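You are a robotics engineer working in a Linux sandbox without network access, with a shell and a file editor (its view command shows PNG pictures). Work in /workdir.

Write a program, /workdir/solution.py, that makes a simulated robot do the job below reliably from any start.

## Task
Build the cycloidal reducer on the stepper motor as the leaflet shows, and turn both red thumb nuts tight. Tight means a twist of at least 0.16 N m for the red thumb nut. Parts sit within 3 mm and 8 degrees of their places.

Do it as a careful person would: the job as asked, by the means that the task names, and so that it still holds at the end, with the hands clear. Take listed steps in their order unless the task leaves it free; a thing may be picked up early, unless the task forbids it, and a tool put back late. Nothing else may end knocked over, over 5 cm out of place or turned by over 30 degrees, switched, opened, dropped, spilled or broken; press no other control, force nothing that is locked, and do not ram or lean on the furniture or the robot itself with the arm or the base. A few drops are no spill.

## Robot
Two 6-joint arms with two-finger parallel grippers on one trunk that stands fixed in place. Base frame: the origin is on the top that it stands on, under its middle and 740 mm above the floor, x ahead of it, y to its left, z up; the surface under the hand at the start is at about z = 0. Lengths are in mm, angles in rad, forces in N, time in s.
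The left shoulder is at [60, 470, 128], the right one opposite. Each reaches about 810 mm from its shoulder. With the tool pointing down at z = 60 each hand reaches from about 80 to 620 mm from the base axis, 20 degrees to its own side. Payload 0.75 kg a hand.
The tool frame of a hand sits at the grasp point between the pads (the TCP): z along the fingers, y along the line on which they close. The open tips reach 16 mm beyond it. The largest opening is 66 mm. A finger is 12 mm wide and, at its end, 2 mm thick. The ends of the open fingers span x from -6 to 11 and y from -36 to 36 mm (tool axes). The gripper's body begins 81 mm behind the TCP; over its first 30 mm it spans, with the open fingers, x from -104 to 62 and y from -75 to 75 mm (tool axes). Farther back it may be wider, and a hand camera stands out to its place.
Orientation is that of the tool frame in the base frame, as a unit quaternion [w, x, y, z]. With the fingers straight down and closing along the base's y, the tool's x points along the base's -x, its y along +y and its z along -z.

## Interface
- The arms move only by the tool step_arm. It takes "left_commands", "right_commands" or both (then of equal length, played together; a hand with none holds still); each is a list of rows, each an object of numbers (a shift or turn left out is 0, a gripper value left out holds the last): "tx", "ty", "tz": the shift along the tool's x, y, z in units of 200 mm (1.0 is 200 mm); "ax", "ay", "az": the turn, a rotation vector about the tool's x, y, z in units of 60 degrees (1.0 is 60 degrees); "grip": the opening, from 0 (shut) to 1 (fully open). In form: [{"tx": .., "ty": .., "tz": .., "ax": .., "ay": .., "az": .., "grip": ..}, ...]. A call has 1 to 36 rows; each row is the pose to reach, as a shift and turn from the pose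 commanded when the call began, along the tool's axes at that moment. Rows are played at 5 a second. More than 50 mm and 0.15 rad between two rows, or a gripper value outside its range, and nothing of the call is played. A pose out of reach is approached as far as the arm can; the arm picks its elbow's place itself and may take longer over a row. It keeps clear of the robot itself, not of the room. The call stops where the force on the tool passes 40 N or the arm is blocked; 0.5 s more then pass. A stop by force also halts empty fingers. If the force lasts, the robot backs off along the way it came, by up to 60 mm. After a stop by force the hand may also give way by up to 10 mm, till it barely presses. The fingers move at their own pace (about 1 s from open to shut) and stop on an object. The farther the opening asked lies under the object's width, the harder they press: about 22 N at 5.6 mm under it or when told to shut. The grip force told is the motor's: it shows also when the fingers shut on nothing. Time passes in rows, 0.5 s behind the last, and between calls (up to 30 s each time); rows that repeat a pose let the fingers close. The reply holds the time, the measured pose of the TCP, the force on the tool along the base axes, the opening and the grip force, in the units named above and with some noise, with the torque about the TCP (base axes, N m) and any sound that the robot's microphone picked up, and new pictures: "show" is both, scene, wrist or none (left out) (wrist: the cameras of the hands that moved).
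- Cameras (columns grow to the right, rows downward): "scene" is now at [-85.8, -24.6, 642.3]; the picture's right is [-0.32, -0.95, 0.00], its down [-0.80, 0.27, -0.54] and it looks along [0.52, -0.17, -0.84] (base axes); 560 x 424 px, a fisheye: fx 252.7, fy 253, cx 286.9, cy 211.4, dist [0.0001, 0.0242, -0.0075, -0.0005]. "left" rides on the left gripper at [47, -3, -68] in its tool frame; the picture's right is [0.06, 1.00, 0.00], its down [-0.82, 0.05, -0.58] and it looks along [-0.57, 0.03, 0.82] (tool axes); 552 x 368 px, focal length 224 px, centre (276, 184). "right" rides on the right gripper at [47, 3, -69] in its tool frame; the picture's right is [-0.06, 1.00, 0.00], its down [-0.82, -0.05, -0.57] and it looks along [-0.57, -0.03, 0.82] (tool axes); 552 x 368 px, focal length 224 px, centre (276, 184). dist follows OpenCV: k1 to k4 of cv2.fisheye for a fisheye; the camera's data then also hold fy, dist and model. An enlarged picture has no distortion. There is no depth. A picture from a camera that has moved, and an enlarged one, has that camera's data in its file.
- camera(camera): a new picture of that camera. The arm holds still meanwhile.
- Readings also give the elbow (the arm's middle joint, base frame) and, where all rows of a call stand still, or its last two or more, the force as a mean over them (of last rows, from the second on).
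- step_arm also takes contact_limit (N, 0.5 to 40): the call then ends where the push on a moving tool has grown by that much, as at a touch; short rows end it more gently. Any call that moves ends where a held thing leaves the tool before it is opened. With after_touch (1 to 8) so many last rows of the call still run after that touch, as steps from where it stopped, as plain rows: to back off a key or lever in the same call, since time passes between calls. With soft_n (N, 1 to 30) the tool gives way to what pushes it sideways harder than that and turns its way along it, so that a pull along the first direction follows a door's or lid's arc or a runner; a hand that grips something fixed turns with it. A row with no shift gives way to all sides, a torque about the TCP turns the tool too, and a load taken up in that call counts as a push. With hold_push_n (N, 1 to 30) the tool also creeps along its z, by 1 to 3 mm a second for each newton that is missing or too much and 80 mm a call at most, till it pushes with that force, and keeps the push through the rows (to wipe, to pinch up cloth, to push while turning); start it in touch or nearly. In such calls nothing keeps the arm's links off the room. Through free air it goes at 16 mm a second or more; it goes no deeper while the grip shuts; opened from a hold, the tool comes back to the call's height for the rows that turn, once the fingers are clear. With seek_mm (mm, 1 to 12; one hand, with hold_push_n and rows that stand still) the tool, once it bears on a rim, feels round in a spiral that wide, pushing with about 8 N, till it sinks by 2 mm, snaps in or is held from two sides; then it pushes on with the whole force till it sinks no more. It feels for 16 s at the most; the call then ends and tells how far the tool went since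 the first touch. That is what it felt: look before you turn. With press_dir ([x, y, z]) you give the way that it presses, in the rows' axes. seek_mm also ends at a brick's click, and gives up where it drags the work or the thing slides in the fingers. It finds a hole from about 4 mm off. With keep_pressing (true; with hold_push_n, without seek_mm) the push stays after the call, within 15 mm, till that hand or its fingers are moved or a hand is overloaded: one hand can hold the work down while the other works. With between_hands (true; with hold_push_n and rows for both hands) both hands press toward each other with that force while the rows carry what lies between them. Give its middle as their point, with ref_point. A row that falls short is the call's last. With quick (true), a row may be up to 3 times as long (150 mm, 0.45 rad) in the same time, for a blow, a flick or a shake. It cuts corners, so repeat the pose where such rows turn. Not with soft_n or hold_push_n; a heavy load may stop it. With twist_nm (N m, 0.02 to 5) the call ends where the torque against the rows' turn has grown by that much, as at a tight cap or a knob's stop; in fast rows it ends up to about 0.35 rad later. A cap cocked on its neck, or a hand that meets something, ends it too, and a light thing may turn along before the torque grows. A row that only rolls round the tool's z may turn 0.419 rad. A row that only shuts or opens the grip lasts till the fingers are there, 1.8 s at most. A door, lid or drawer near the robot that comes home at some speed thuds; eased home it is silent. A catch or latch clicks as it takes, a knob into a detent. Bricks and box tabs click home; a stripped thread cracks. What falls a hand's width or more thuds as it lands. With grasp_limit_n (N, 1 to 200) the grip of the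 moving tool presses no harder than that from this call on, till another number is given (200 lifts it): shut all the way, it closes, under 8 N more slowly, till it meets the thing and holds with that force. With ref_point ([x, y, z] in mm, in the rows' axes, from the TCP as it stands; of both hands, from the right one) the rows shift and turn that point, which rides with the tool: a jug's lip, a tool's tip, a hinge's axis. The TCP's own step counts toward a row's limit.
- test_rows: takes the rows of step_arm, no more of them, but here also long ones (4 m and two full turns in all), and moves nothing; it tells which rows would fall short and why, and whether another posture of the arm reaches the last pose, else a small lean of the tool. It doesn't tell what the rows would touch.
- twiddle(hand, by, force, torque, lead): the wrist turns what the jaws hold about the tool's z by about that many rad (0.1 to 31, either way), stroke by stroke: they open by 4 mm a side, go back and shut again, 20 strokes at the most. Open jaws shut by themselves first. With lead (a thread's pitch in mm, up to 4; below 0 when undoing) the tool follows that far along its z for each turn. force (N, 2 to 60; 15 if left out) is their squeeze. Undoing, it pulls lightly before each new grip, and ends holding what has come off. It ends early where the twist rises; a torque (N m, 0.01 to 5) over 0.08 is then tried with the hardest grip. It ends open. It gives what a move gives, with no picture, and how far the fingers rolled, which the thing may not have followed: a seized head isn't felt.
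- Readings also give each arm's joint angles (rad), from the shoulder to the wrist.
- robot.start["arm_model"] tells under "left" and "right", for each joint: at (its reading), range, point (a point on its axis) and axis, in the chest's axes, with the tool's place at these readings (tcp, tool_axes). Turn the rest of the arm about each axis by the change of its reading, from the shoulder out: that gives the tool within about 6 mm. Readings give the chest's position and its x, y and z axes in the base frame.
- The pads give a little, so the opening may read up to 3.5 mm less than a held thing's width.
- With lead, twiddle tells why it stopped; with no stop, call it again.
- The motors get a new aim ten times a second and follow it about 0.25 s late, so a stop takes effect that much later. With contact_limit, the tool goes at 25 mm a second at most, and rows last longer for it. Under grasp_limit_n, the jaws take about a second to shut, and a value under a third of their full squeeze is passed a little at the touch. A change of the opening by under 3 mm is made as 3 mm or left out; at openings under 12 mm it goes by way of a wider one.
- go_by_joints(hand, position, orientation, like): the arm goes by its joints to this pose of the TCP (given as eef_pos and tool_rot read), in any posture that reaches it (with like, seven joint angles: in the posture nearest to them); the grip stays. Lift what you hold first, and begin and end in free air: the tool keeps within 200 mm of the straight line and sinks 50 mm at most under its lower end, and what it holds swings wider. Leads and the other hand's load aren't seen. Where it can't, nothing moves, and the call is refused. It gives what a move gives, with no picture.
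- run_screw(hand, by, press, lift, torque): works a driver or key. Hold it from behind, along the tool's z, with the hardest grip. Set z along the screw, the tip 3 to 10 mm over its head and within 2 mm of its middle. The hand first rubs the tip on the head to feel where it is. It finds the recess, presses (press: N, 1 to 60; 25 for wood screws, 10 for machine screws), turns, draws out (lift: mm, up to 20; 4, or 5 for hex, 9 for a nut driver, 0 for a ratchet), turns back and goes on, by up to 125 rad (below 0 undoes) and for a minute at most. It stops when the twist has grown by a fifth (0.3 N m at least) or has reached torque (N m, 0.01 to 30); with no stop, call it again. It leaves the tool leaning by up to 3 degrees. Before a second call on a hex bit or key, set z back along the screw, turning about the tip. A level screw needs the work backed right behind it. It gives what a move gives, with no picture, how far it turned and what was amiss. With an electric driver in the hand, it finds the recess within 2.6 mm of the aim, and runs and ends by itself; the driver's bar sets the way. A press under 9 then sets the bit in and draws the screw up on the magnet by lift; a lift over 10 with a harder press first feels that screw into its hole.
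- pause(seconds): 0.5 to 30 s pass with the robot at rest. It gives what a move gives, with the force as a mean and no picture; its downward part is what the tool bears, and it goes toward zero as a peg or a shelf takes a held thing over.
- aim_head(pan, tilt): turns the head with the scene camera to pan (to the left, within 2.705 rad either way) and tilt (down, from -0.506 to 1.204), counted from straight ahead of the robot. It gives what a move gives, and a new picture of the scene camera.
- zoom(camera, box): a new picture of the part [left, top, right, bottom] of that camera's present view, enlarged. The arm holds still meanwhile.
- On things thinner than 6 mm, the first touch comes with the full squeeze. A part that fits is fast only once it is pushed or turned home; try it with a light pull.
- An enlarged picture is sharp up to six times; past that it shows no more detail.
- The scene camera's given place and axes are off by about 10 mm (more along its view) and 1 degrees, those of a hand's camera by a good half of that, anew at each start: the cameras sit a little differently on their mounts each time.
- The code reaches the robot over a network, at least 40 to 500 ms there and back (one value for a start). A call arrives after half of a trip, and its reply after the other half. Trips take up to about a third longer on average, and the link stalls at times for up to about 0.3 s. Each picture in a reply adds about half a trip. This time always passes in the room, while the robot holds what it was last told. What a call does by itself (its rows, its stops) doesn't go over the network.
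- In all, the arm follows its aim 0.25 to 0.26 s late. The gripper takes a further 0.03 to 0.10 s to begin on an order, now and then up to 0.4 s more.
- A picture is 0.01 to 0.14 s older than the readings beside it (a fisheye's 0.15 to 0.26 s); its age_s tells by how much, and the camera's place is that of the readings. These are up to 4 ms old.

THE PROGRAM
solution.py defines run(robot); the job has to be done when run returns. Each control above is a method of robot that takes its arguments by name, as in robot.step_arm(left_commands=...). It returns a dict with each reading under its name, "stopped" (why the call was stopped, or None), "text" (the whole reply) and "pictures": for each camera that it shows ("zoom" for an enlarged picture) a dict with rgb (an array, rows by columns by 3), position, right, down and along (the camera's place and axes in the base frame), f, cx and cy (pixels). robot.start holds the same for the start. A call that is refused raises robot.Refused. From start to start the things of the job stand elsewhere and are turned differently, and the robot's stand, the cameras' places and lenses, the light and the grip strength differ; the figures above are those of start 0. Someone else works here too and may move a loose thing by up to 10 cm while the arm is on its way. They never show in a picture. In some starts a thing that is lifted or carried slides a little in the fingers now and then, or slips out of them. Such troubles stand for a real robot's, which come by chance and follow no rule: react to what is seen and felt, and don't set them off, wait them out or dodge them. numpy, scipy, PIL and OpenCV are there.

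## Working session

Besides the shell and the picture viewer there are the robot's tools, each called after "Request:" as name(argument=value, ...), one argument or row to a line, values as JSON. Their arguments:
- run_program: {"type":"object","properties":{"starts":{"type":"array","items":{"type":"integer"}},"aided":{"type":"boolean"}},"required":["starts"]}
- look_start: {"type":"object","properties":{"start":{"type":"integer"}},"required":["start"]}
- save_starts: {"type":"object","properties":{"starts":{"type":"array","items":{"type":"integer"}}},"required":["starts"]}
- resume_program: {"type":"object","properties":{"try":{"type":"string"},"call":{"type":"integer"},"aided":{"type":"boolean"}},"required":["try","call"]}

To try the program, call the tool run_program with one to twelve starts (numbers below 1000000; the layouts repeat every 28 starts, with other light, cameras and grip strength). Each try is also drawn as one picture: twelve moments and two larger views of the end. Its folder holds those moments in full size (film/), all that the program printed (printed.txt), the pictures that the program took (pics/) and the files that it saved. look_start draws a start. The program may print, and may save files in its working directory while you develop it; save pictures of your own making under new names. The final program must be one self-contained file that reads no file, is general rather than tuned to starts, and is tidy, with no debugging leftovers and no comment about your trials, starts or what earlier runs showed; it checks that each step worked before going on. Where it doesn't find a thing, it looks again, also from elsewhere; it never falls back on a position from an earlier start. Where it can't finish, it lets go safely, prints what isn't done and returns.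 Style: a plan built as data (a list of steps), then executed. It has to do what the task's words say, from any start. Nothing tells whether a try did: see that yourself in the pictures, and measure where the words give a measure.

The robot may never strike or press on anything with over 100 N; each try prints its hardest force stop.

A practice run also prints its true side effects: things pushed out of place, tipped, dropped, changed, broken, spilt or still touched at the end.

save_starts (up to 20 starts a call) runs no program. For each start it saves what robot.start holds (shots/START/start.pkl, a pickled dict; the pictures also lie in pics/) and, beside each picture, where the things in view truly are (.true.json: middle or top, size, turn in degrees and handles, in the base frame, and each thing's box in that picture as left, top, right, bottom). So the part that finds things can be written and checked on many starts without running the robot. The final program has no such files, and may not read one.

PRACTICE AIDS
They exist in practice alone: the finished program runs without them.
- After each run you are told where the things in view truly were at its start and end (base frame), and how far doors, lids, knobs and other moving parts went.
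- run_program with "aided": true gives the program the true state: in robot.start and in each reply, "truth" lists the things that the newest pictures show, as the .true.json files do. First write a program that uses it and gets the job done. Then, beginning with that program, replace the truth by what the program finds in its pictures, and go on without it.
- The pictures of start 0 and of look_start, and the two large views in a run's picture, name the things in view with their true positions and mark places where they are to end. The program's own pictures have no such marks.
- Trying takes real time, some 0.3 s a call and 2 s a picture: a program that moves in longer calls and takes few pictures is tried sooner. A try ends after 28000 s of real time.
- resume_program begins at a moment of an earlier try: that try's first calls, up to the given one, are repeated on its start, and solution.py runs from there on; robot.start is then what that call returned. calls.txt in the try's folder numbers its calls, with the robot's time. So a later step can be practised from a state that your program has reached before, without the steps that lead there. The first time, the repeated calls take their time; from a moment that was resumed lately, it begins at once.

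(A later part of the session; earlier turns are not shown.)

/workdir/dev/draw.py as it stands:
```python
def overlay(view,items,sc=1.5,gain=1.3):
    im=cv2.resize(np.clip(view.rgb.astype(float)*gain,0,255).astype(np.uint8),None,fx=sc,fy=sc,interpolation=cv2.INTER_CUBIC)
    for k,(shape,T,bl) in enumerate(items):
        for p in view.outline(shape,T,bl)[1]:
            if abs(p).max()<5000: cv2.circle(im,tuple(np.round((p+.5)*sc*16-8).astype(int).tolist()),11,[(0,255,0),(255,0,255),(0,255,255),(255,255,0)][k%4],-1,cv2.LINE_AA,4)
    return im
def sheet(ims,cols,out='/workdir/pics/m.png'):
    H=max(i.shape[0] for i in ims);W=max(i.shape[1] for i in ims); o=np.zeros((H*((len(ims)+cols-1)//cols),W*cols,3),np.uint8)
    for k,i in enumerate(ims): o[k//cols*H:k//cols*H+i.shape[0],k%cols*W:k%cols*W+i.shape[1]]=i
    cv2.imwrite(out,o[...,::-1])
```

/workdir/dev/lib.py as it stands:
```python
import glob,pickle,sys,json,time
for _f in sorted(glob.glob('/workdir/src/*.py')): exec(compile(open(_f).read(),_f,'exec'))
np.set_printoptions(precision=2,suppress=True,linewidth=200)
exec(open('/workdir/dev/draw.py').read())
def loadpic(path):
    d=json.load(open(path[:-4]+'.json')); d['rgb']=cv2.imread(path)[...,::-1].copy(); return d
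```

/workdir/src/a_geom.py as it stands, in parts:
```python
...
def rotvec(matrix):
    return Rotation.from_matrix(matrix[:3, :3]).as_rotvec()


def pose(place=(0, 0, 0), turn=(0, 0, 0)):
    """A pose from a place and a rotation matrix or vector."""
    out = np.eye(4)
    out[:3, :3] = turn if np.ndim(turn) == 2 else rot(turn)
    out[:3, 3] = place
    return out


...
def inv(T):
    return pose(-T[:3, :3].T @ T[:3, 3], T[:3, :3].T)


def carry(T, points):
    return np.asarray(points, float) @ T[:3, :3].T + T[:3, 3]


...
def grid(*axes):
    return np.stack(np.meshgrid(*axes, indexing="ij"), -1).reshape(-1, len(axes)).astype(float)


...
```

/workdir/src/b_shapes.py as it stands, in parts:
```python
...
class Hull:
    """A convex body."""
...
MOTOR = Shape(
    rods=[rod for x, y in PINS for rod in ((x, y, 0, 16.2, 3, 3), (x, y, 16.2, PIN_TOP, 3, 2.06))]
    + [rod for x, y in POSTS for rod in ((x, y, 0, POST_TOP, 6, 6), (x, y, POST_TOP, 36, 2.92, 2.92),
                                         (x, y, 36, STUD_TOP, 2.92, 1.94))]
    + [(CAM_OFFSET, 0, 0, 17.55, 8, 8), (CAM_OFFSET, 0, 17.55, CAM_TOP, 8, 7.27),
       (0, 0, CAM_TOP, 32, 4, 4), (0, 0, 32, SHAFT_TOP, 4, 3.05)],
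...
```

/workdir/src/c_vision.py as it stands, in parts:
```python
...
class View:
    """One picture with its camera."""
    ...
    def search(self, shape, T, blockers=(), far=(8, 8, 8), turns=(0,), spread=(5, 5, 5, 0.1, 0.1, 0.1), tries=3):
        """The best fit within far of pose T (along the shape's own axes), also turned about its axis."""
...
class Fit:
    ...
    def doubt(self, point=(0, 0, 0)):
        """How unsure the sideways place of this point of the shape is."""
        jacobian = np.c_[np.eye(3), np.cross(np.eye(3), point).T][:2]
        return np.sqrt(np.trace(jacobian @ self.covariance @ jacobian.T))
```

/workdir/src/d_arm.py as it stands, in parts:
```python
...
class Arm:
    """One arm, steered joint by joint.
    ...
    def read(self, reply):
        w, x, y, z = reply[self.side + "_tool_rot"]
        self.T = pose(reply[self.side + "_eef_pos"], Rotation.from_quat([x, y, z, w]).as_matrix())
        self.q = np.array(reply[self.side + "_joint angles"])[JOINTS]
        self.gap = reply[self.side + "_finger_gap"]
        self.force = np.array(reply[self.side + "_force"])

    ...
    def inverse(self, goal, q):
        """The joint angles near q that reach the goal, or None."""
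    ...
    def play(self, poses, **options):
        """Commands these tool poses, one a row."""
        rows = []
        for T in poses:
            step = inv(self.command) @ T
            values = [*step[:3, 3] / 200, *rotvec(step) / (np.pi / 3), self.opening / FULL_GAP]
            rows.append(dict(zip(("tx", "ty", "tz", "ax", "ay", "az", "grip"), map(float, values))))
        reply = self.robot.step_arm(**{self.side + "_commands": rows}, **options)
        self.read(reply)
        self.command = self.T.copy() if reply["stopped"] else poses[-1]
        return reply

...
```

Request:
run_program(
  starts=[2,3,8],
)

```text
start 2: the program ran to its end; ended at 137 s after 110 calls; force stops 0; side effects: none; picture: runs/006_start2/film.png
truly, at the start (base frame, mm): roller middle [329.0, 208.0, 8.0], turned -122.0 degrees; roller middle [376.0, 70.0, 8.0], turned 117.0 degrees; lobed disc middle [307.0, 85.0, 10.0], turned -57.0 degrees; output flange middle [178.0, 12.0, 24.0], turned 48.0 degrees; cover middle [302.0, -280.0, 8.0], turned 136.0 degrees; red thumb nut middle [286.0, -141.0, 7.0], turned 41.0 degrees; red thumb nut middle [332.0, -142.0, 7.0], turned 93.0 degrees; leaflet middle [548.0, -13.0, 133.0], turned -92.0 degrees; brass thumb nut middle [265.0, 325.0, 7.0], turned 90.0 degrees; brass thumb nut middle [205.0, 325.0, 7.0], turned 90.0 degrees; toothed rack middle [271.0, 425.0, 16.0], turned 86.0 degrees; cover plate middle [355.0, 425.0, 9.0], turned -2.0 degrees; toothed rack middle [195.0, 424.0, 16.0], turned -87.0 degrees; leaflet middle [544.0, 590.0, 133.0], turned -90.0 degrees
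truly, at the end (base frame, mm): roller middle [100.0, -98.0, 8.0], turned -45.0 degrees; roller middle [376.0, 70.0, 8.0], turned 117.0 degrees; lobed disc middle [307.0, 85.0, 10.0], turned -57.0 degrees; output flange middle [178.0, 12.0, 24.0], turned 48.0 degrees; cover middle [302.0, -280.0, 8.0], turned 136.0 degrees; red thumb nut middle [286.0, -141.0, 7.0], turned 41.0 degrees; red thumb nut middle [332.0, -142.0, 7.0], turned 93.0 degrees; toothed rack middle [271.0, 425.0, 16.0], turned 86.0 degrees; brass thumb nut middle [265.0, 325.0, 7.0], turned 90.0 degrees; cover plate middle [355.0, 425.0, 9.0], turned -2.0 degrees; toothed rack middle [195.0, 424.0, 16.0], turned -87.0 degrees; brass thumb nut middle [205.0, 325.0, 7.0], turned 90.0 degrees; leaflet middle [544.0, 590.0, 133.0], turned -90.0 degrees; servo middle [195.0, 730.0, 22.0], turned -84.0 degrees
 0.47] b [-1.6  -2.85 -2.99  1.68  0.91 -1.26] d [ 5.04 10.71  9.39  2.57  2.98  7.54]
right all dq [-0.38 -1.37 -0.48 -2.19  6.41  0.3 ] dp [-0.5  -1.03  0.81] b [-1.6  -2.36 -2.86  2.22 -0.76 -1.26] d [ 5.04 11.12  9.27  3.01  1.4   7.54]
right all dq [ 0.16 -1.08  5.25  1.84 -5.6  -3.19] dp [-0.69  0.13 -1.03] b [-1.62 -2.13 -3.77  1.98 -0.11 -0.69] d [ 5.06 10.93  8.52  2.82  1.    7.11]
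right all dq [-0.92  3.83 -7.58 -0.18  4.3  -2.24] dp [0.74 0.74 0.63] b [-1.62 -2.93 -2.    2.01 -1.06 -0.18] d [ 5.06 10.3   7.02  2.79  1.    7.54]
right all dq [-0.49  3.22 -2.28 -2.2  -0.39 -0.81] dp [ 0.92  0.27 -0.64] b [-1.53 -3.83 -1.54  2.01 -1.   -0.03] d [ 5.13 11.04  6.63  2.79  1.06  7.65]
right wrist dq [0.   0.   0.   0.73 6.41 0.  ] dp [-0.65 -0.99  0.39] b [-1.53 -3.83 -1.54  1.91 -1.64 -0.03] d [ 5.13 11.04  6.63  2.88  1.66  7.65]
right wrist dq [ 0.    0.   -2.    0.55 -3.77  0.  ] dp [0.36 0.63 0.59] b [-1.53 -3.83 -1.54  1.72 -1.35 -0.03] d [ 5.13 11.04  6.63  3.04  1.38  7.65]
right wrist dq [ 0.   -2.    0.   -2.88 -0.97  0.  ] dp [ 0.37 -0.48  0.19] b [-1.53 -3.83 -1.54  2.09 -1.12 -0.03] d [ 5.13 11.04  6.63  3.37  1.6   7.65]
right wrist dq [ 0.    0.    0.    0.15 -4.02  0.  ] dp [ 0.11  0.61 -0.48] b [-1.53 -3.83 -1.54  2.07 -0.83 -0.03] d [ 5.13 11.04  6.63  3.39  1.33  7.65]
right wrist dq [ 0.    0.    0.   -1.42 -3.4   0.  ] dp [ 0.46  0.29 -0.47] b [-1.53 -3.83 -1.54  2.23 -0.39 -0.03] d [ 5.13 11.04  6.63  3.53  1.75  7.65]
right wrist dq [ 0.    0.    0.   -3.8   0.01  0.  ] dp [ 0.34 -0.31 -0.49] b [-1.53 -3.83 -1.54  2.61 -0.46 -0.03] d [ 5.13 11.04  6.63  3.19  1.81  7.65]
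right wrist dq [ 0.    0.    0.   -2.23 -6.34  0.  ] dp [ 0.47  0.75 -0.39] b [-1.53 -3.83 -1.54  2.96  0.06 -0.03] d [ 5.13 11.04  6.63  3.51  2.31  7.65]
right wrist dq [ 0.    0.    2.   -4.38  0.72  0.  ] dp [ 0.2  -0.64 -0.41] b [-1.53 -3.83 -1.54  3.47  0.01 -0.03] d [ 5.13 11.04  6.63  3.98  2.26  7.65]
right j2 dq [ 0. -4.  0.  2.  0.  0.] dp [-0.23  0.33  2.28] b [-1.53 -2.61 -1.54  3.47  0.01 -0.03] d [ 5.13 12.03  6.63  3.98  2.26  7.65]
right j2 dq [ 0.  1.  0.  2. -3.  0.] dp [0.09 0.89 0.  ] b [-1.53 -2.9  -1.54  3.47  0.01 -0.03] d [ 5.13 12.28  6.63  3.98  2.26  7.65]
right j2 dq [ 0. -3.  0.  1.  1.  0.] dp [-0.48  0.17  1.56] b [-1.53 -2.18 -1.54  3.47  0.01 -0.03] d [ 5.13 12.85  6.63  3.98  2.26  7.65]
right j2 dq [ 0.  1.  0.  0. -1.  0.] dp [ 0.06  0.5  -0.05] b [-1.53 -2.42 -1.54  3.47  0.01 -0.03] d [ 5.13 13.04  6.63  3.98  2.26  7.65]

start 3: the program ran to its end; ended at 135 s after 110 calls; force stops 0; side effects: none; picture: runs/006_start3/film.png
truly, at the start (base frame, mm): roller middle [305.0, 136.0, 8.0], turned -35.0 degrees; roller middle [416.0, -82.0, 8.0], turned 89.0 degrees; lobed disc middle [392.0, 203.0, 10.0], turned -4.0 degrees; output flange middle [296.0, 199.0, 24.0], turned 5.0 degrees; cover middle [341.0, -201.0, 8.0], turned -137.0 degrees; red thumb nut middle [171.0, -196.0, 7.0], turned -149.0 degrees; red thumb nut middle [217.0, -168.0, 7.0], turned 167.0 degrees; cover plate middle [355.0, 475.0, 9.0], turned -2.0 degrees; brass thumb nut middle [265.0, 375.0, 7.0], turned 90.0 degrees; leaflet middle [566.0, 38.0, 133.0], turned -88.0 degrees; toothed rack middle [270.0, 476.0, 16.0], turned 86.0 degrees; brass thumb nut middle [205.0, 375.0, 7.0], turned 90.0 degrees; leaflet middle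 [543.0, 640.0, 133.0], turned -90.0 degrees; toothed rack middle [194.0, 475.0, 16.0], turned -87.0 degrees
truly, at the end (base frame, mm): roller middle [186.0, -126.0, 8.0], turned 160.0 degrees; roller middle [305.0, 136.0, 8.0], turned -35.0 degrees; roller middle [205.0, 1.0, 8.0], turned 93.0 degrees; roller middle [416.0, -82.0, 8.0], turned 89.0 degrees; lobed disc middle [392.0, 203.0, 10.0], turned -4.0 degrees; output flange middle [296.0, 199.0, 24.0], turned 5.0 degrees; cover middle [341.0, -201.0, 8.0], turned -137.0 degrees; red thumb nut middle [171.0, -196.0, 7.0], turned -149.0 degrees; red thumb nut middle [217.0, -168.0, 7.0], turned 167.0 degrees; brass thumb nut middle [265.0, 375.0, 7.0], turned 90.0 degrees; toothed rack middle [270.0, 476.0, 16.0], turned 86.0 degrees; brass thumb nut middle [205.0, 375.0, 7.0], turned 90.0 degrees; cover plate middle [355.0, 475.0, 9.0], turned -2.0 degrees; toothed rack middle [194.0, 475.0, 16.0], turned -87.0 degrees; leaflet middle [543.0, 640.0, 133.0], turned -90.0 degrees
.04] dp [ 0.42 -0.64  0.57] b [-1.39 -4.26 -2.16  4.63 -0.59 -2.3 ] d [ 5.24 13.1   6.78  2.68  3.61  4.43]
right all dq [-0.24  1.66 -2.28 -0.24  3.37 -0.38] dp [-0.1  -0.13 -0.39] b [-1.35 -4.59 -1.66  4.67 -1.26 -2.3 ] d [ 5.28 12.84  6.34  2.71  3.01  4.43]
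right all dq [ 2.76  0.6   1.8   1.77 -6.65  2.62] dp [-1.2   1.22 -0.74] b [-1.82 -4.74 -1.98  4.67 -0.46 -2.68] d [ 5.66 12.96  6.09  2.71  2.37  4.71]
right all dq [ 1.98 -0.06  2.36 -0.23  2.45  0.84] dp [-0.46 -0.16 -0.17] b [-2.27 -4.72 -2.45  4.7  -0.9  -2.79] d [ 6.   12.97  6.48  2.69  1.97  4.79]
right all dq [ 0.72 -2.88  7.37 -0.24 -1.74 -1.41] dp [-0.08 -1.33 -0.54] b [-2.39 -3.92 -3.7   4.7  -0.64 -2.5 ] d [ 5.9  13.51  7.44  2.69  2.2   5.03]
right wrist dq [ 0.    0.    0.   -0.27 -4.59  0.  ] dp [0.98 0.74 0.21] b [-2.39 -3.92 -3.7   4.74 -0.08 -2.5 ] d [ 5.9  13.51  7.44  2.66  1.71  5.03]
right wrist dq [0.   0.   0.   0.55 4.23 0.  ] dp [ 0.16 -0.73  0.29] b [-2.39 -3.92 -3.7   4.57 -0.54 -2.5 ] d [ 5.9  13.51  7.44  2.79  2.11  5.03]
right wrist dq [ 0.    0.   -2.    1.12  4.03  0.  ] dp [ 0.3  -0.56  0.7 ] b [-2.39 -3.92 -3.7   4.4  -1.03 -2.5 ] d [ 5.9  13.51  7.44  2.65  1.67  5.03]
right wrist dq [0.   0.   0.   3.15 5.98 0.  ] dp [-0.41 -0.89  0.4 ] b [-2.39 -3.92 -3.7   4.08 -1.71 -2.5 ] d [ 5.9  13.51  7.44  2.92  2.28  5.03]
right wrist dq [ 0.   -1.    0.    0.58 -0.4   0.  ] dp [ 0.55 -0.13  0.51] b [-2.39 -3.92 -3.7   4.01 -1.67 -2.5 ] d [ 5.9  13.51  7.44  2.85  2.32  5.03]
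right wrist dq [-2.    0.    0.   -1.8  -6.99  0.  ] dp [1.65 0.93 0.3 ] b [-2.39 -3.92 -3.7   4.18 -1.09 -2.5 ] d [ 5.9  13.51  7.44  2.7   1.8   5.03]
right wrist dq [0.   0.   0.   2.77 1.66 0.  ] dp [-0.99  0.19 -0.  ] b [-2.39 -3.92 -3.7   3.87 -1.25 -2.5 ] d [ 5.9  13.51  7.44  2.42  1.64  5.03]
right wrist dq [ 0.    0.    0.   -0.38  5.72  0.  ] dp [-0.64 -0.69  0.19] b [-2.39 -3.92 -3.7   3.9  -1.75 -2.5 ] d [ 5.9  13.51  7.44  2.46  1.18  5.03]
right j2 dq [ 0. -0. -2.  0. -5.  0.] dp [0.35 1.31 0.65] b [-2.39 -3.92 -3.7   3.9  -1.75 -2.5 ] d [ 5.9  13.51  7.44  2.46  1.18  5.03]
right j2 dq [ 0.  3.  0.  0. -4.  0.] dp [ 0.27  0.9  -1.61] b [-2.39 -4.94 -3.7   3.9  -1.75 -2.5 ] d [ 5.9  14.4   7.44  2.46  1.18  5.03]
right j2 dq [0. 1. 0. 0. 2. 0.] dp [-0.31 -0.12 -0.59] b [-2.39 -5.19 -3.7   3.9  -1.75 -2.5 ] d [ 5.9  14.2   7.44  2.46  1.18  5.03]
right j2 dq [ 0.  1. -2. -2. -2.  0.] dp [0.57 0.97 0.83] b [-2.39 -5.45 -3.7   3.9  -1.75 -2.5 ] d [ 5.9  14.41  7.44  2.46  1.18  5.03]

start 8: the program ran to its end; ended at 142 s after 110 calls; force stops 0; side effects: none; picture: runs/006_start8/film.png
truly, at the start (base frame, mm): roller middle [285.0, 217.0, 8.0], turned -3.0 degrees; roller middle [400.0, 119.0, 8.0], turned 116.0 degrees; roller middle [403.0, 162.0, 8.0], turned 10.0 degrees; lobed disc middle [187.0, 181.0, 10.0], turned -96.0 degrees; output flange middle [151.0, -155.0, 24.0], turned -62.0 degrees; cover middle [334.0, -153.0, 8.0], turned -96.0 degrees; red thumb nut middle [202.0, -249.0, 7.0], turned 113.0 degrees; red thumb nut middle [424.0, -39.0, 7.0], turned -89.0 degrees; leaflet middle [557.0, -19.0, 133.0], turned -88.0 degrees; brass thumb nut middle [265.0, 375.0, 7.0], turned 90.0 degrees; brass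 thumb nut middle [205.0, 375.0, 7.0], turned 90.0 degrees; toothed rack middle [271.0, 475.0, 16.0], turned 86.0 degrees; cover plate middle [355.0, 475.0, 9.0], turned -2.0 degrees
truly, at the end (base frame, mm): roller middle [208.0, -89.0, 8.0], turned 81.0 degrees; roller middle [202.0, 35.0, 8.0], turned -55.0 degrees; roller middle [199.0, -1.0, 8.0], turned -45.0 degrees; roller middle [400.0, 119.0, 8.0], turned 116.0 degrees; roller middle [403.0, 162.0, 8.0], turned 10.0 degrees; lobed disc middle [187.0, 181.0, 10.0], turned -96.0 degrees; output flange middle [151.0, -155.0, 24.0], turned -62.0 degrees; cover middle [334.0, -153.0, 8.0], turned -96.0 degrees; red thumb nut middle [202.0, -249.0, 7.0], turned 113.0 degrees; red thumb nut middle [424.0, -39.0, 7.0], turned -89.0 degrees; brass thumb nut middle [265.0, 375.0, 7.0], turned 90.0 degrees; toothed rack middle [271.0, 475.0, 16.0], turned 86.0 degrees; brass thumb nut middle [205.0, 375.0, 7.0], turned 90.0 degrees; cover plate middle [355.0, 475.0, 9.0], turned -2.0 degrees; toothed rack middle [195.0, 474.0, 16.0], turned -87.0 degrees; leaflet middle [544.0, 640.0, 133.0], turned -90.0 degrees
3  2.33  2.49  4.81]
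right all dq [  0.18  -0.98 -10.27   1.82  -0.21   1.06] dp [0.6  1.87 4.11] b [ -0.93 -11.52   2.94   8.48  -1.12  -3.86] d [ 4.93 12.55  6.94  2.11  2.53  4.64]
right all dq [ 2.24 -1.38  5.57 -2.18  0.35  2.12] dp [-1.   -0.68 -0.54] b [ -1.27 -11.16   1.72   8.79  -1.15  -4.19] d [ 5.2  12.28  5.98  1.85  2.56  4.9 ]
right all dq [-0.54 -0.64  1.12  1.83 -2.94  0.33] dp [ 0.34  0.34 -0.37] b [ -1.2  -11.     1.43   8.55  -1.15  -4.24] d [ 5.15 12.41  6.23  1.65  2.56  4.94]
right all dq [ 1.16  0.   -1.7  -3.18  2.23  0.03] dp [0.12 0.07 0.76] b [ -1.42 -11.     1.75   8.96  -1.5   -4.25] d [ 4.97 12.41  5.97  1.3   2.25  4.93]
right wrist dq [0.   0.   0.   1.73 2.41 0.  ] dp [-0.23 -0.23  0.35] b [ -1.42 -11.     1.75   8.66  -1.76  -4.25] d [ 4.97 12.41  5.97  1.56  2.46  4.93]
right wrist dq [0.   0.   0.   0.55 2.23 0.  ] dp [-0.   -0.19  0.45] b [ -1.42 -11.     1.75   8.52  -2.04  -4.25] d [ 4.97 12.41  5.97  1.68  2.7   4.93]
right wrist dq [ 0.    0.    0.   -0.88  3.03  0.  ] dp [ 0.17 -0.39  0.35] b [ -1.42 -11.     1.75   8.62  -2.43  -4.25] d [ 4.97 12.41  5.97  1.77  2.35  4.93]
right wrist dq [ 0.    0.    0.   -0.85 -1.02  2.  ] dp [0.09 0.34 0.64] b [ -1.42 -11.     1.75   8.68  -2.34  -4.25] d [ 4.97 12.41  5.97  1.71  2.27  4.93]
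right wrist dq [ 0.   -2.    0.   -0.42 -2.4   0.  ] dp [0.23 0.57 0.55] b [ -1.42 -11.     1.75   8.72  -2.06  -4.25] d [ 4.97 12.41  5.97  1.75  2.52  4.93]
right wrist dq [0.   0.   0.   1.2  4.01 0.  ] dp [-0.31 -0.32 -0.16] b [ -1.42 -11.     1.75   8.63  -2.39  -4.25] d [ 4.97 12.41  5.97  1.83  2.81  4.93]
right wrist dq [0.   0.   0.   1.77 2.66 0.  ] dp [-0.45  0.14 -0.25] b [ -1.42 -11.     1.75   8.48  -2.65  -4.25] d [ 4.97 12.41  5.97  1.69  2.58  4.93]
right wrist dq [ 0.    0.    0.   -1.38  5.72  0.  ] dp [-0.   -0.97  0.15] b [ -1.42 -11.     1.75   8.59  -3.17  -4.25] d [ 4.97 12.41  5.97  1.79  2.1   4.93]
right j2 dq [ 0.  0. -2. -2.  2. -2.] dp [0.5  0.2  1.05] b [ -1.42 -11.     1.75   8.59  -3.17  -4.25] d [ 4.97 12.41  5.97  1.79  2.1   4.93]
right j2 dq [0. 2. 0. 2. 2. 2.] dp [-0.54 -0.07 -1.26] b [ -1.42 -11.67   1.75   8.59  -3.17  -4.25] d [ 4.97 13.    5.97  1.79  2.1   4.93]
right j2 dq [ 0. -1. -2. -2.  3. -2.] dp [ 0.14 -0.69  0.54] b [ -1.42 -11.43   1.75   8.59  -3.17  -4.25] d [ 4.97 13.2   5.97  1.79  2.1   4.93]
right j2 dq [0. 6. 0. 0. 2. 2.] dp [-0.2  -0.26 -3.26] b [ -1.42 -12.96   1.75   8.59  -3.17  -4.25] d [ 4.97 14.44  5.97  1.79  2.1   4.93]
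```

```bash
cd /workdir; cat > dev/t2.py <<'E'
exec(open('/workdir/dev/lib.py').read())
def fingers(gap,side,C):
    out=[]
    for sg in (1,-1):
        pts=[(x,sg*(gap/2+y),16-h) for h,xs,ys in ((0,(-6,6),(0,2)),(55,(-28,17),(3,24)),(75,(-32,28),(4,24))) for x in xs for y in ys]
        out.append((Hull(np.array(pts,float)),C,5))
    return out
res={}
for run in sys.argv[1:]:
    out,LOG=pickle.load(open(f'runs/{run}/log.pkl','rb')); W=None; last=None
    for o in out:
        v=View(o['pic']); Ci=inv(v.pose); bl=fingers(o['gap'],o['side'],Ci@o['T'])
        if o['tag']=='yaw': f=v.search(MOTOR,Ci@pose((*o['m'],62)),bl,far=(28,28,18),tries=5)
        else: f=v.search(MOTOR,Ci@W,bl,far=(4,4,4),tries=2)
        W=v.pose@f.T; o['W']=W; o['f']=f
        tip=carry(inv(W),carry(o['T'],(0,0,20))); o['tip']=tip
        d=tip-carry(o['T'],(0,0,20))+(*o['m'],62)
        if o['tag']=='yaw' or run==sys.argv[1]: print(run,o['side'],o['tag'],'share %.2f %d doubt %.2f'%(f.share,f.hits,f.doubt()),'true-read',d,'rot',np.degrees(rotvec(inv(W))),'dq',np.round((o['q']-last)*1e3) if last is not None else '')
        last=o['q']
        o['pic']=None
    pickle.dump([{k:v for k,v in o.items() if k!='f'} for o in out],open(f'dev/{run}.pkl','wb'))
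E
python3 dev/t2.py 006_start2 006_start3 006_start8 | cut -c5-
```

```text
start2 left yaw share 0.88 318 doubt 0.07 true-read [-12.34   6.45  19.62] rot [ 1.06 -1.72 -3.24] dq 
start2 left yaw share 0.73 213 doubt 0.14 true-read [ 6.73 16.15 15.55] rot [ 2.4  -0.72 -2.69] dq [   -4.   -27.    21.     7.    -3. -1506.]
start2 left yaw share 0.89 211 doubt 0.12 true-read [-3.46 17.34 19.94] rot [ 0.97 -1.47 -3.22] dq [  0.   6. -10.  -4.   1. 601.]
start2 left all share 0.89 213 doubt 0.12 true-read [-3.62 17.64 19.82] rot [ 0.94 -1.73 -3.31] dq [  0. -11.  17.   7. -10.  -7.]
start2 left all share 0.91 216 doubt 0.12 true-read [-3.75 17.33 19.91] rot [ 0.9  -1.48 -3.22] dq [ 4. -7. 12. -8. -7. 15.]
start2 left all share 0.86 208 doubt 0.12 true-read [-3.48 17.23 19.93] rot [ 0.99 -1.46 -3.15] dq [  0.  11. -26.   1.  17.  -5.]
start2 left all share 0.88 216 doubt 0.11 true-read [-3.24 17.28 19.87] rot [ 0.95 -1.49 -3.22] dq [ -4.   7. -14.   2.   9.  -5.]
start2 left all share 0.87 213 doubt 0.11 true-read [-3.8  17.54 20.01] rot [ 0.85 -1.57 -3.22] dq [  4.   0.   9.   0. -12.   5.]
start2 left all share 0.88 213 doubt 0.11 true-read [-3.52 17.21 20.13] rot [ 1.04 -1.49 -3.24] dq [-7.  1. -2.  0.  7. -7.]
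start2 left all share 0.85 203 doubt 0.12 true-read [-3.45 17.22 20.21] rot [ 0.91 -1.3  -3.22] dq [ 9.  0.  7. -2. -4. 11.]
start2 left all share 0.91 213 doubt 0.13 true-read [-3.33 17.37 19.97] rot [ 0.94 -1.5  -3.23] dq [ -2. -19.  16.   4.   0.  -6.]
start2 left all share 0.84 222 doubt 0.11 true-read [-3.4  17.26 20.06] rot [ 0.9  -1.38 -3.25] dq [ 16.  26. -33.  -5.   7.  16.]
start2 left all share 0.88 211 doubt 0.11 true-read [-3.26 17.72 20.05] rot [ 0.92 -1.38 -3.23] dq [-18.  -5.   8.   3.  -7. -21.]
start2 left wrist share 0.88 218 doubt 0.11 true-read [-3.34 17.69 19.76] rot [ 0.92 -1.52 -3.22] dq [  0.   0.   0.  10. -14.   0.]
start2 left wrist share 0.91 219 doubt 0.11 true-read [-3.02 17.52 20.02] rot [ 0.96 -1.44 -3.22] dq [ 0.  0. -3. -3. 16.  0.]
start2 left wrist share 0.89 213 doubt 0.12 true-read [-3.39 17.34 20.14] rot [ 0.95 -1.43 -3.23] dq [0. 0. 0. 3. 7. 0.]
start2 left wrist share 0.90 218 doubt 0.11 true-read [-3.67 17.67 19.49] rot [ 0.89 -1.65 -3.2 ] dq [  0.   0.  -2.   0. -12.   0.]
start2 left wrist share 0.87 216 doubt 0.11 true-read [-3.36 17.8  19.73] rot [ 0.88 -1.54 -3.25] dq [ 0.  0.  2.  0. -2.  0.]
start2 left wrist share 0.90 236 doubt 0.10 true-read [-3.84 17.54 19.54] rot [ 0.92 -1.64 -3.24] dq [  0.   0.   2.  -7. -10.   0.]
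start2 left wrist share 0.89 242 doubt 0.09 true-read [-3.66 17.88 19.32] rot [ 0.9  -1.56 -3.24] dq [ 0.  0.  1.  0. -9.  0.]
start2 left wrist share 0.91 247 doubt 0.09 true-read [-3.64 17.86 19.45] rot [ 0.92 -1.54 -3.2 ] dq [ 0. -2.  2.  0.  0.  0.]
start2 left j2 share 0.84 204 doubt 0.10 true-read [-3.27 17.45 19.95] rot [ 0.94 -1.43 -3.22] dq [-2. 18.  4.  2. -2.  0.]
start2 left j2 share 0.91 238 doubt 0.10 true-read [-3.59 17.96 19.54] rot [ 0.95 -1.53 -3.24] dq [  0. -26.   8.  -2.  -3.   0.]
start2 left j2 share 0.91 218 doubt 0.10 true-read [-3.49 17.7  19.9 ] rot [ 0.89 -1.53 -3.34] dq [ 0. 21.  6. -1. -4.  0.]
start2 left j2 share 0.86 218 doubt 0.10 true-read [-3.47 17.5  19.42] rot [ 0.98 -1.4  -3.32] dq [  0. -21.  10.   0.  -9.   0.]
start2 right yaw share 0.86 369 doubt 0.06 true-read [-0.59  2.66  4.54] rot [-0.2  -0.48  1.35] dq [ -38. -185.  295.   -4.  -76.  869.]
start2 right yaw share 0.88 326 doubt 0.07 true-read [4.03 4.74 4.67] rot [-0.07 -1.    1.41] dq [   -7.    -2.     5.     4.    -9. -1518.]
start2 right yaw share 0.87 309 doubt 0.07 true-read [3.13 2.98 4.36] rot [-0.27 -0.68  1.46] dq [  0.   0.  -1.  -2.   2. 600.]
start2 right all share 0.88 309 doubt 0.07 true-read [2.94 3.02 4.76] rot [-0.27 -0.78  1.49] dq [ 0. -2.  1.  0.  1.  0.]
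start2 right all share 0.90 310 doubt 0.07 true-read [3.05 3.07 4.61] rot [-0.34 -0.67  1.43] dq [-5.  9. -8.  2.  0.  2.]
start2 right all share 0.89 295 doubt 0.07 true-read [2.91 3.27 4.75] rot [-0.39 -0.72  1.48] dq [ 0. -7.  3. -7.  7.  0.]
start2 right all share 0.88 315 doubt 0.07 true-read [2.96 3.23 4.78] rot [-0.34 -0.66  1.47] dq [  9.   0.   0.   5. -12.  16.]
start2 right all share 0.85 288 doubt 0.08 true-read [3.01 3.06 4.62] rot [-0.32 -0.69  1.48] dq [ 0. -9. 14.  0.  5. -9.]
start2 right all share 0.91 302 doubt 0.07 true-read [2.88 2.91 4.55] rot [-0.21 -0.7   1.47] dq [ -6.   2.   5.  -2. -10.  -5.]
start2 right all share 0.88 305 doubt 0.07 true-read [2.98 3.06 4.82] rot [-0.25 -0.68  1.4 ] dq [  0.   0. -12.   0.  14.   0.]
start2 right all share 0.87 280 doubt 0.08 true-read [2.95 3.04 4.58] rot [-0.33 -0.73  1.45] dq [ -5.  -7.  17.   4. -16.  -9.]
start2 right all share 0.91 312 doubt 0.07 true-read [2.7  2.74 4.4 ] rot [-0.43 -0.72  1.51] dq [  0.  19. -26.  -2.   9.   2.]
start2 right all share 0.88 310 doubt 0.07 true-read [3.08 2.97 4.75] rot [-0.34 -0.67  1.48] dq [  4.   0. -10.  -2.  10.   5.]
start2 right wrist share 0.88 309 doubt 0.07 true-read [3.1  2.93 4.76] rot [-0.29 -0.66  1.46] dq [ 0.  0.  0. -1. -1.  0.]
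start2 right wrist share 0.93 333 doubt 0.07 true-read [3.   2.86 4.67] rot [-0.28 -0.68  1.45] dq [ 0.  0. -2.  0. -6.  0.]
start2 right wrist share 0.88 317 doubt 0.07 true-read [2.99 2.78 4.66] rot [-0.27 -0.78  1.47] dq [ 0. -2.  0.  1.  0.  0.]
start2 right wrist share 0.90 346 doubt 0.06 true-read [2.79 2.79 4.67] rot [-0.24 -0.74  1.45] dq [  0.   0.   0.  -8. -10.   0.]
start2 right wrist share 0.87 331 doubt 0.07 true-read [2.77 2.82 4.51] rot [-0.26 -0.75  1.47] dq [0. 0. 0. 3. 0. 0.]
start2 right wrist share 0.89 342 doubt 0.06 true-read [2.89 2.92 4.7 ] rot [-0.39 -0.73  1.4 ] dq [ 0.  0.  0. -7.  0.  0.]
start2 right wrist share 0.87 339 doubt 0.06 true-read [2.76 2.66 4.88] rot [-0.29 -0.77  1.48] dq [ 0.  0.  0.  0. -4.  0.]
start2 right wrist share 0.90 347 doubt 0.06 true-read [2.64 2.74 4.84] rot [-0.3  -0.81  1.45] dq [0. 0. 2. 0. 2. 0.]
start2 right j2 share 0.89 324 doubt 0.06 true-read [2.92 3.13 4.74] rot [-0.28 -0.73  1.47] dq [ 0. 16.  0.  2.  0.  0.]
start2 right j2 share 0.84 333 doubt 0.06 true-read [2.69 3.03 4.85] rot [-0.36 -0.79  1.48] dq [  0. -19.   0.   2.  -3.   0.]
start2 right j2 share 0.88 319 doubt 0.07 true-read [3.01 2.95 4.58] rot [-0.28 -0.63  1.46] dq [ 0. 17.  0.  1.  1.  0.]
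start2 right j2 share 0.85 340 doubt 0.07 true-read [2.64 3.06 4.58] rot [-0.34 -0.83  1.47] dq [  0. -19.   0.   0.  -1.   0.]
start3 left yaw share 0.90 475 doubt 0.06 true-read [5.06 4.5  5.97] rot [-2.5   5.42 -0.18] dq 
start3 left yaw share 0.91 352 doubt 0.07 true-read [ 4.39 -0.84  5.95] rot [-1.32  6.25 -0.27] dq [    4.   -16.     0.     2.    -4. -1500.]
start3 left yaw share 0.86 278 doubt 0.08 true-read [5.81 1.31 5.86] rot [-2.01  6.29 -0.24] dq [  1.   4.   0.   1.   7. 604.]
start3 right yaw share 0.85 452 doubt 0.05 true-read [ 9.95 -3.25 -0.35] rot [-1.48 -2.2  -0.75] dq [  33.  127. -190.    2.   89.  929.]
start3 right yaw share 0.92 323 doubt 0.08 true-read [ 2.89 -4.2  -0.7 ] rot [-1.54 -1.08 -0.85] dq [  -12.   -15.     9.     8.     3. -1503.]
start3 right yaw share 0.93 289 doubt 0.07 true-read [ 5.72 -2.01 -0.7 ] rot [-1.55 -1.28 -0.71] dq [  0.   0.  -5.  -6.  -3. 595.]
start8 left yaw share 0.86 338 doubt 0.06 true-read [ -0.88 -13.26  10.21] rot [-2.82  3.12  0.39] dq 
start8 left yaw share 0.86 428 doubt 0.06 true-read [ -2.49 -14.52  10.54] rot [-3.54  3.22  0.31] dq [   -5.    -5.   -12.    -5.    -2. -1496.]
start8 left yaw share 0.83 345 doubt 0.07 true-read [ -1.43 -14.06  10.52] rot [-3.23  3.23  0.21] dq [  0.  -3.   5.   7.   0. 601.]
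start8 right yaw share 0.87 409 doubt 0.05 true-read [  5.8  -11.43  -4.49] rot [-1.84 -0.69  2.71] dq [  19.   88. -122.   -7.   63.  914.]
start8 right yaw share 0.69 201 doubt 0.16 true-read [ -0.57 -16.28  -4.07] rot [-2.92  0.51  1.31] dq [   -4.   -20.    16.    -3.     2. -1499.]
start8 right yaw share 0.93 222 doubt 0.11 true-read [  0.75 -13.31  -4.61] rot [-2.42  0.04  2.71] dq [  0.  11. -13.   3.  -6. 599.]
```

```bash
cd /workdir; cat > dev/t3.py <<'E'
exec(open('/workdir/dev/lib.py').read())
import matplotlib; matplotlib.use('Agg'); import matplotlib.pyplot as plt
class R: pass
fig,ax=plt.subplots(6,5,figsize=(17,12))
for ri,run in enumerate(sys.argv[1:]):
    out,LOG=pickle.load(open(f'runs/{run}/log.pkl','rb')); r=R(); r.start=LOG[0][2]
    for si,s in enumerate(('left','right')):
        a=Arm(r,s); rec=[]
        for name,kw,rep in LOG[1:]:
            if name!='step_arm' or s+'_commands' not in kw: continue
            Ts=[a.command@pose(np.array([w['tx'],w['ty'],w['tz']])*200,np.array([w['ax'],w['ay'],w['az']])*np.pi/3) for w in kw[s+'_commands']]
            q0=a.q.copy(); a.read(rep); a.command=Ts[-1]
            if len(Ts)>1: rec.append((a.inverse(Ts[-2],a.q)-a.q,a.inverse(Ts[-1],a.q)-a.q,a.q-q0))
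        rec=np.array(rec)[2:-2]*1e3
        for j in range(5):
            x=ax[ri*2+si,j]; x.plot(np.clip(rec[:,2,j],-25,25),rec[:,0,j],'o'); x.plot(np.clip(rec[:,2,j],-25,25),rec[:,1,j],'r.'); x.grid(); x.set_title(f'{run} {s} j{j+1}',fontsize=8)
plt.tight_layout(); plt.savefig('pics/m.png',dpi=85)
E
python3 dev/t3.py 006_start2 006_start3 006_start8
```

```text
Traceback (most recent call last):
  File "/workdir/dev/t3.py", line 2, in <module>
    import matplotlib; matplotlib.use('Agg'); import matplotlib.pyplot as plt
    ^^^^^^^^^^^^^^^^^
ModuleNotFoundError: No module named 'matplotlib'
```

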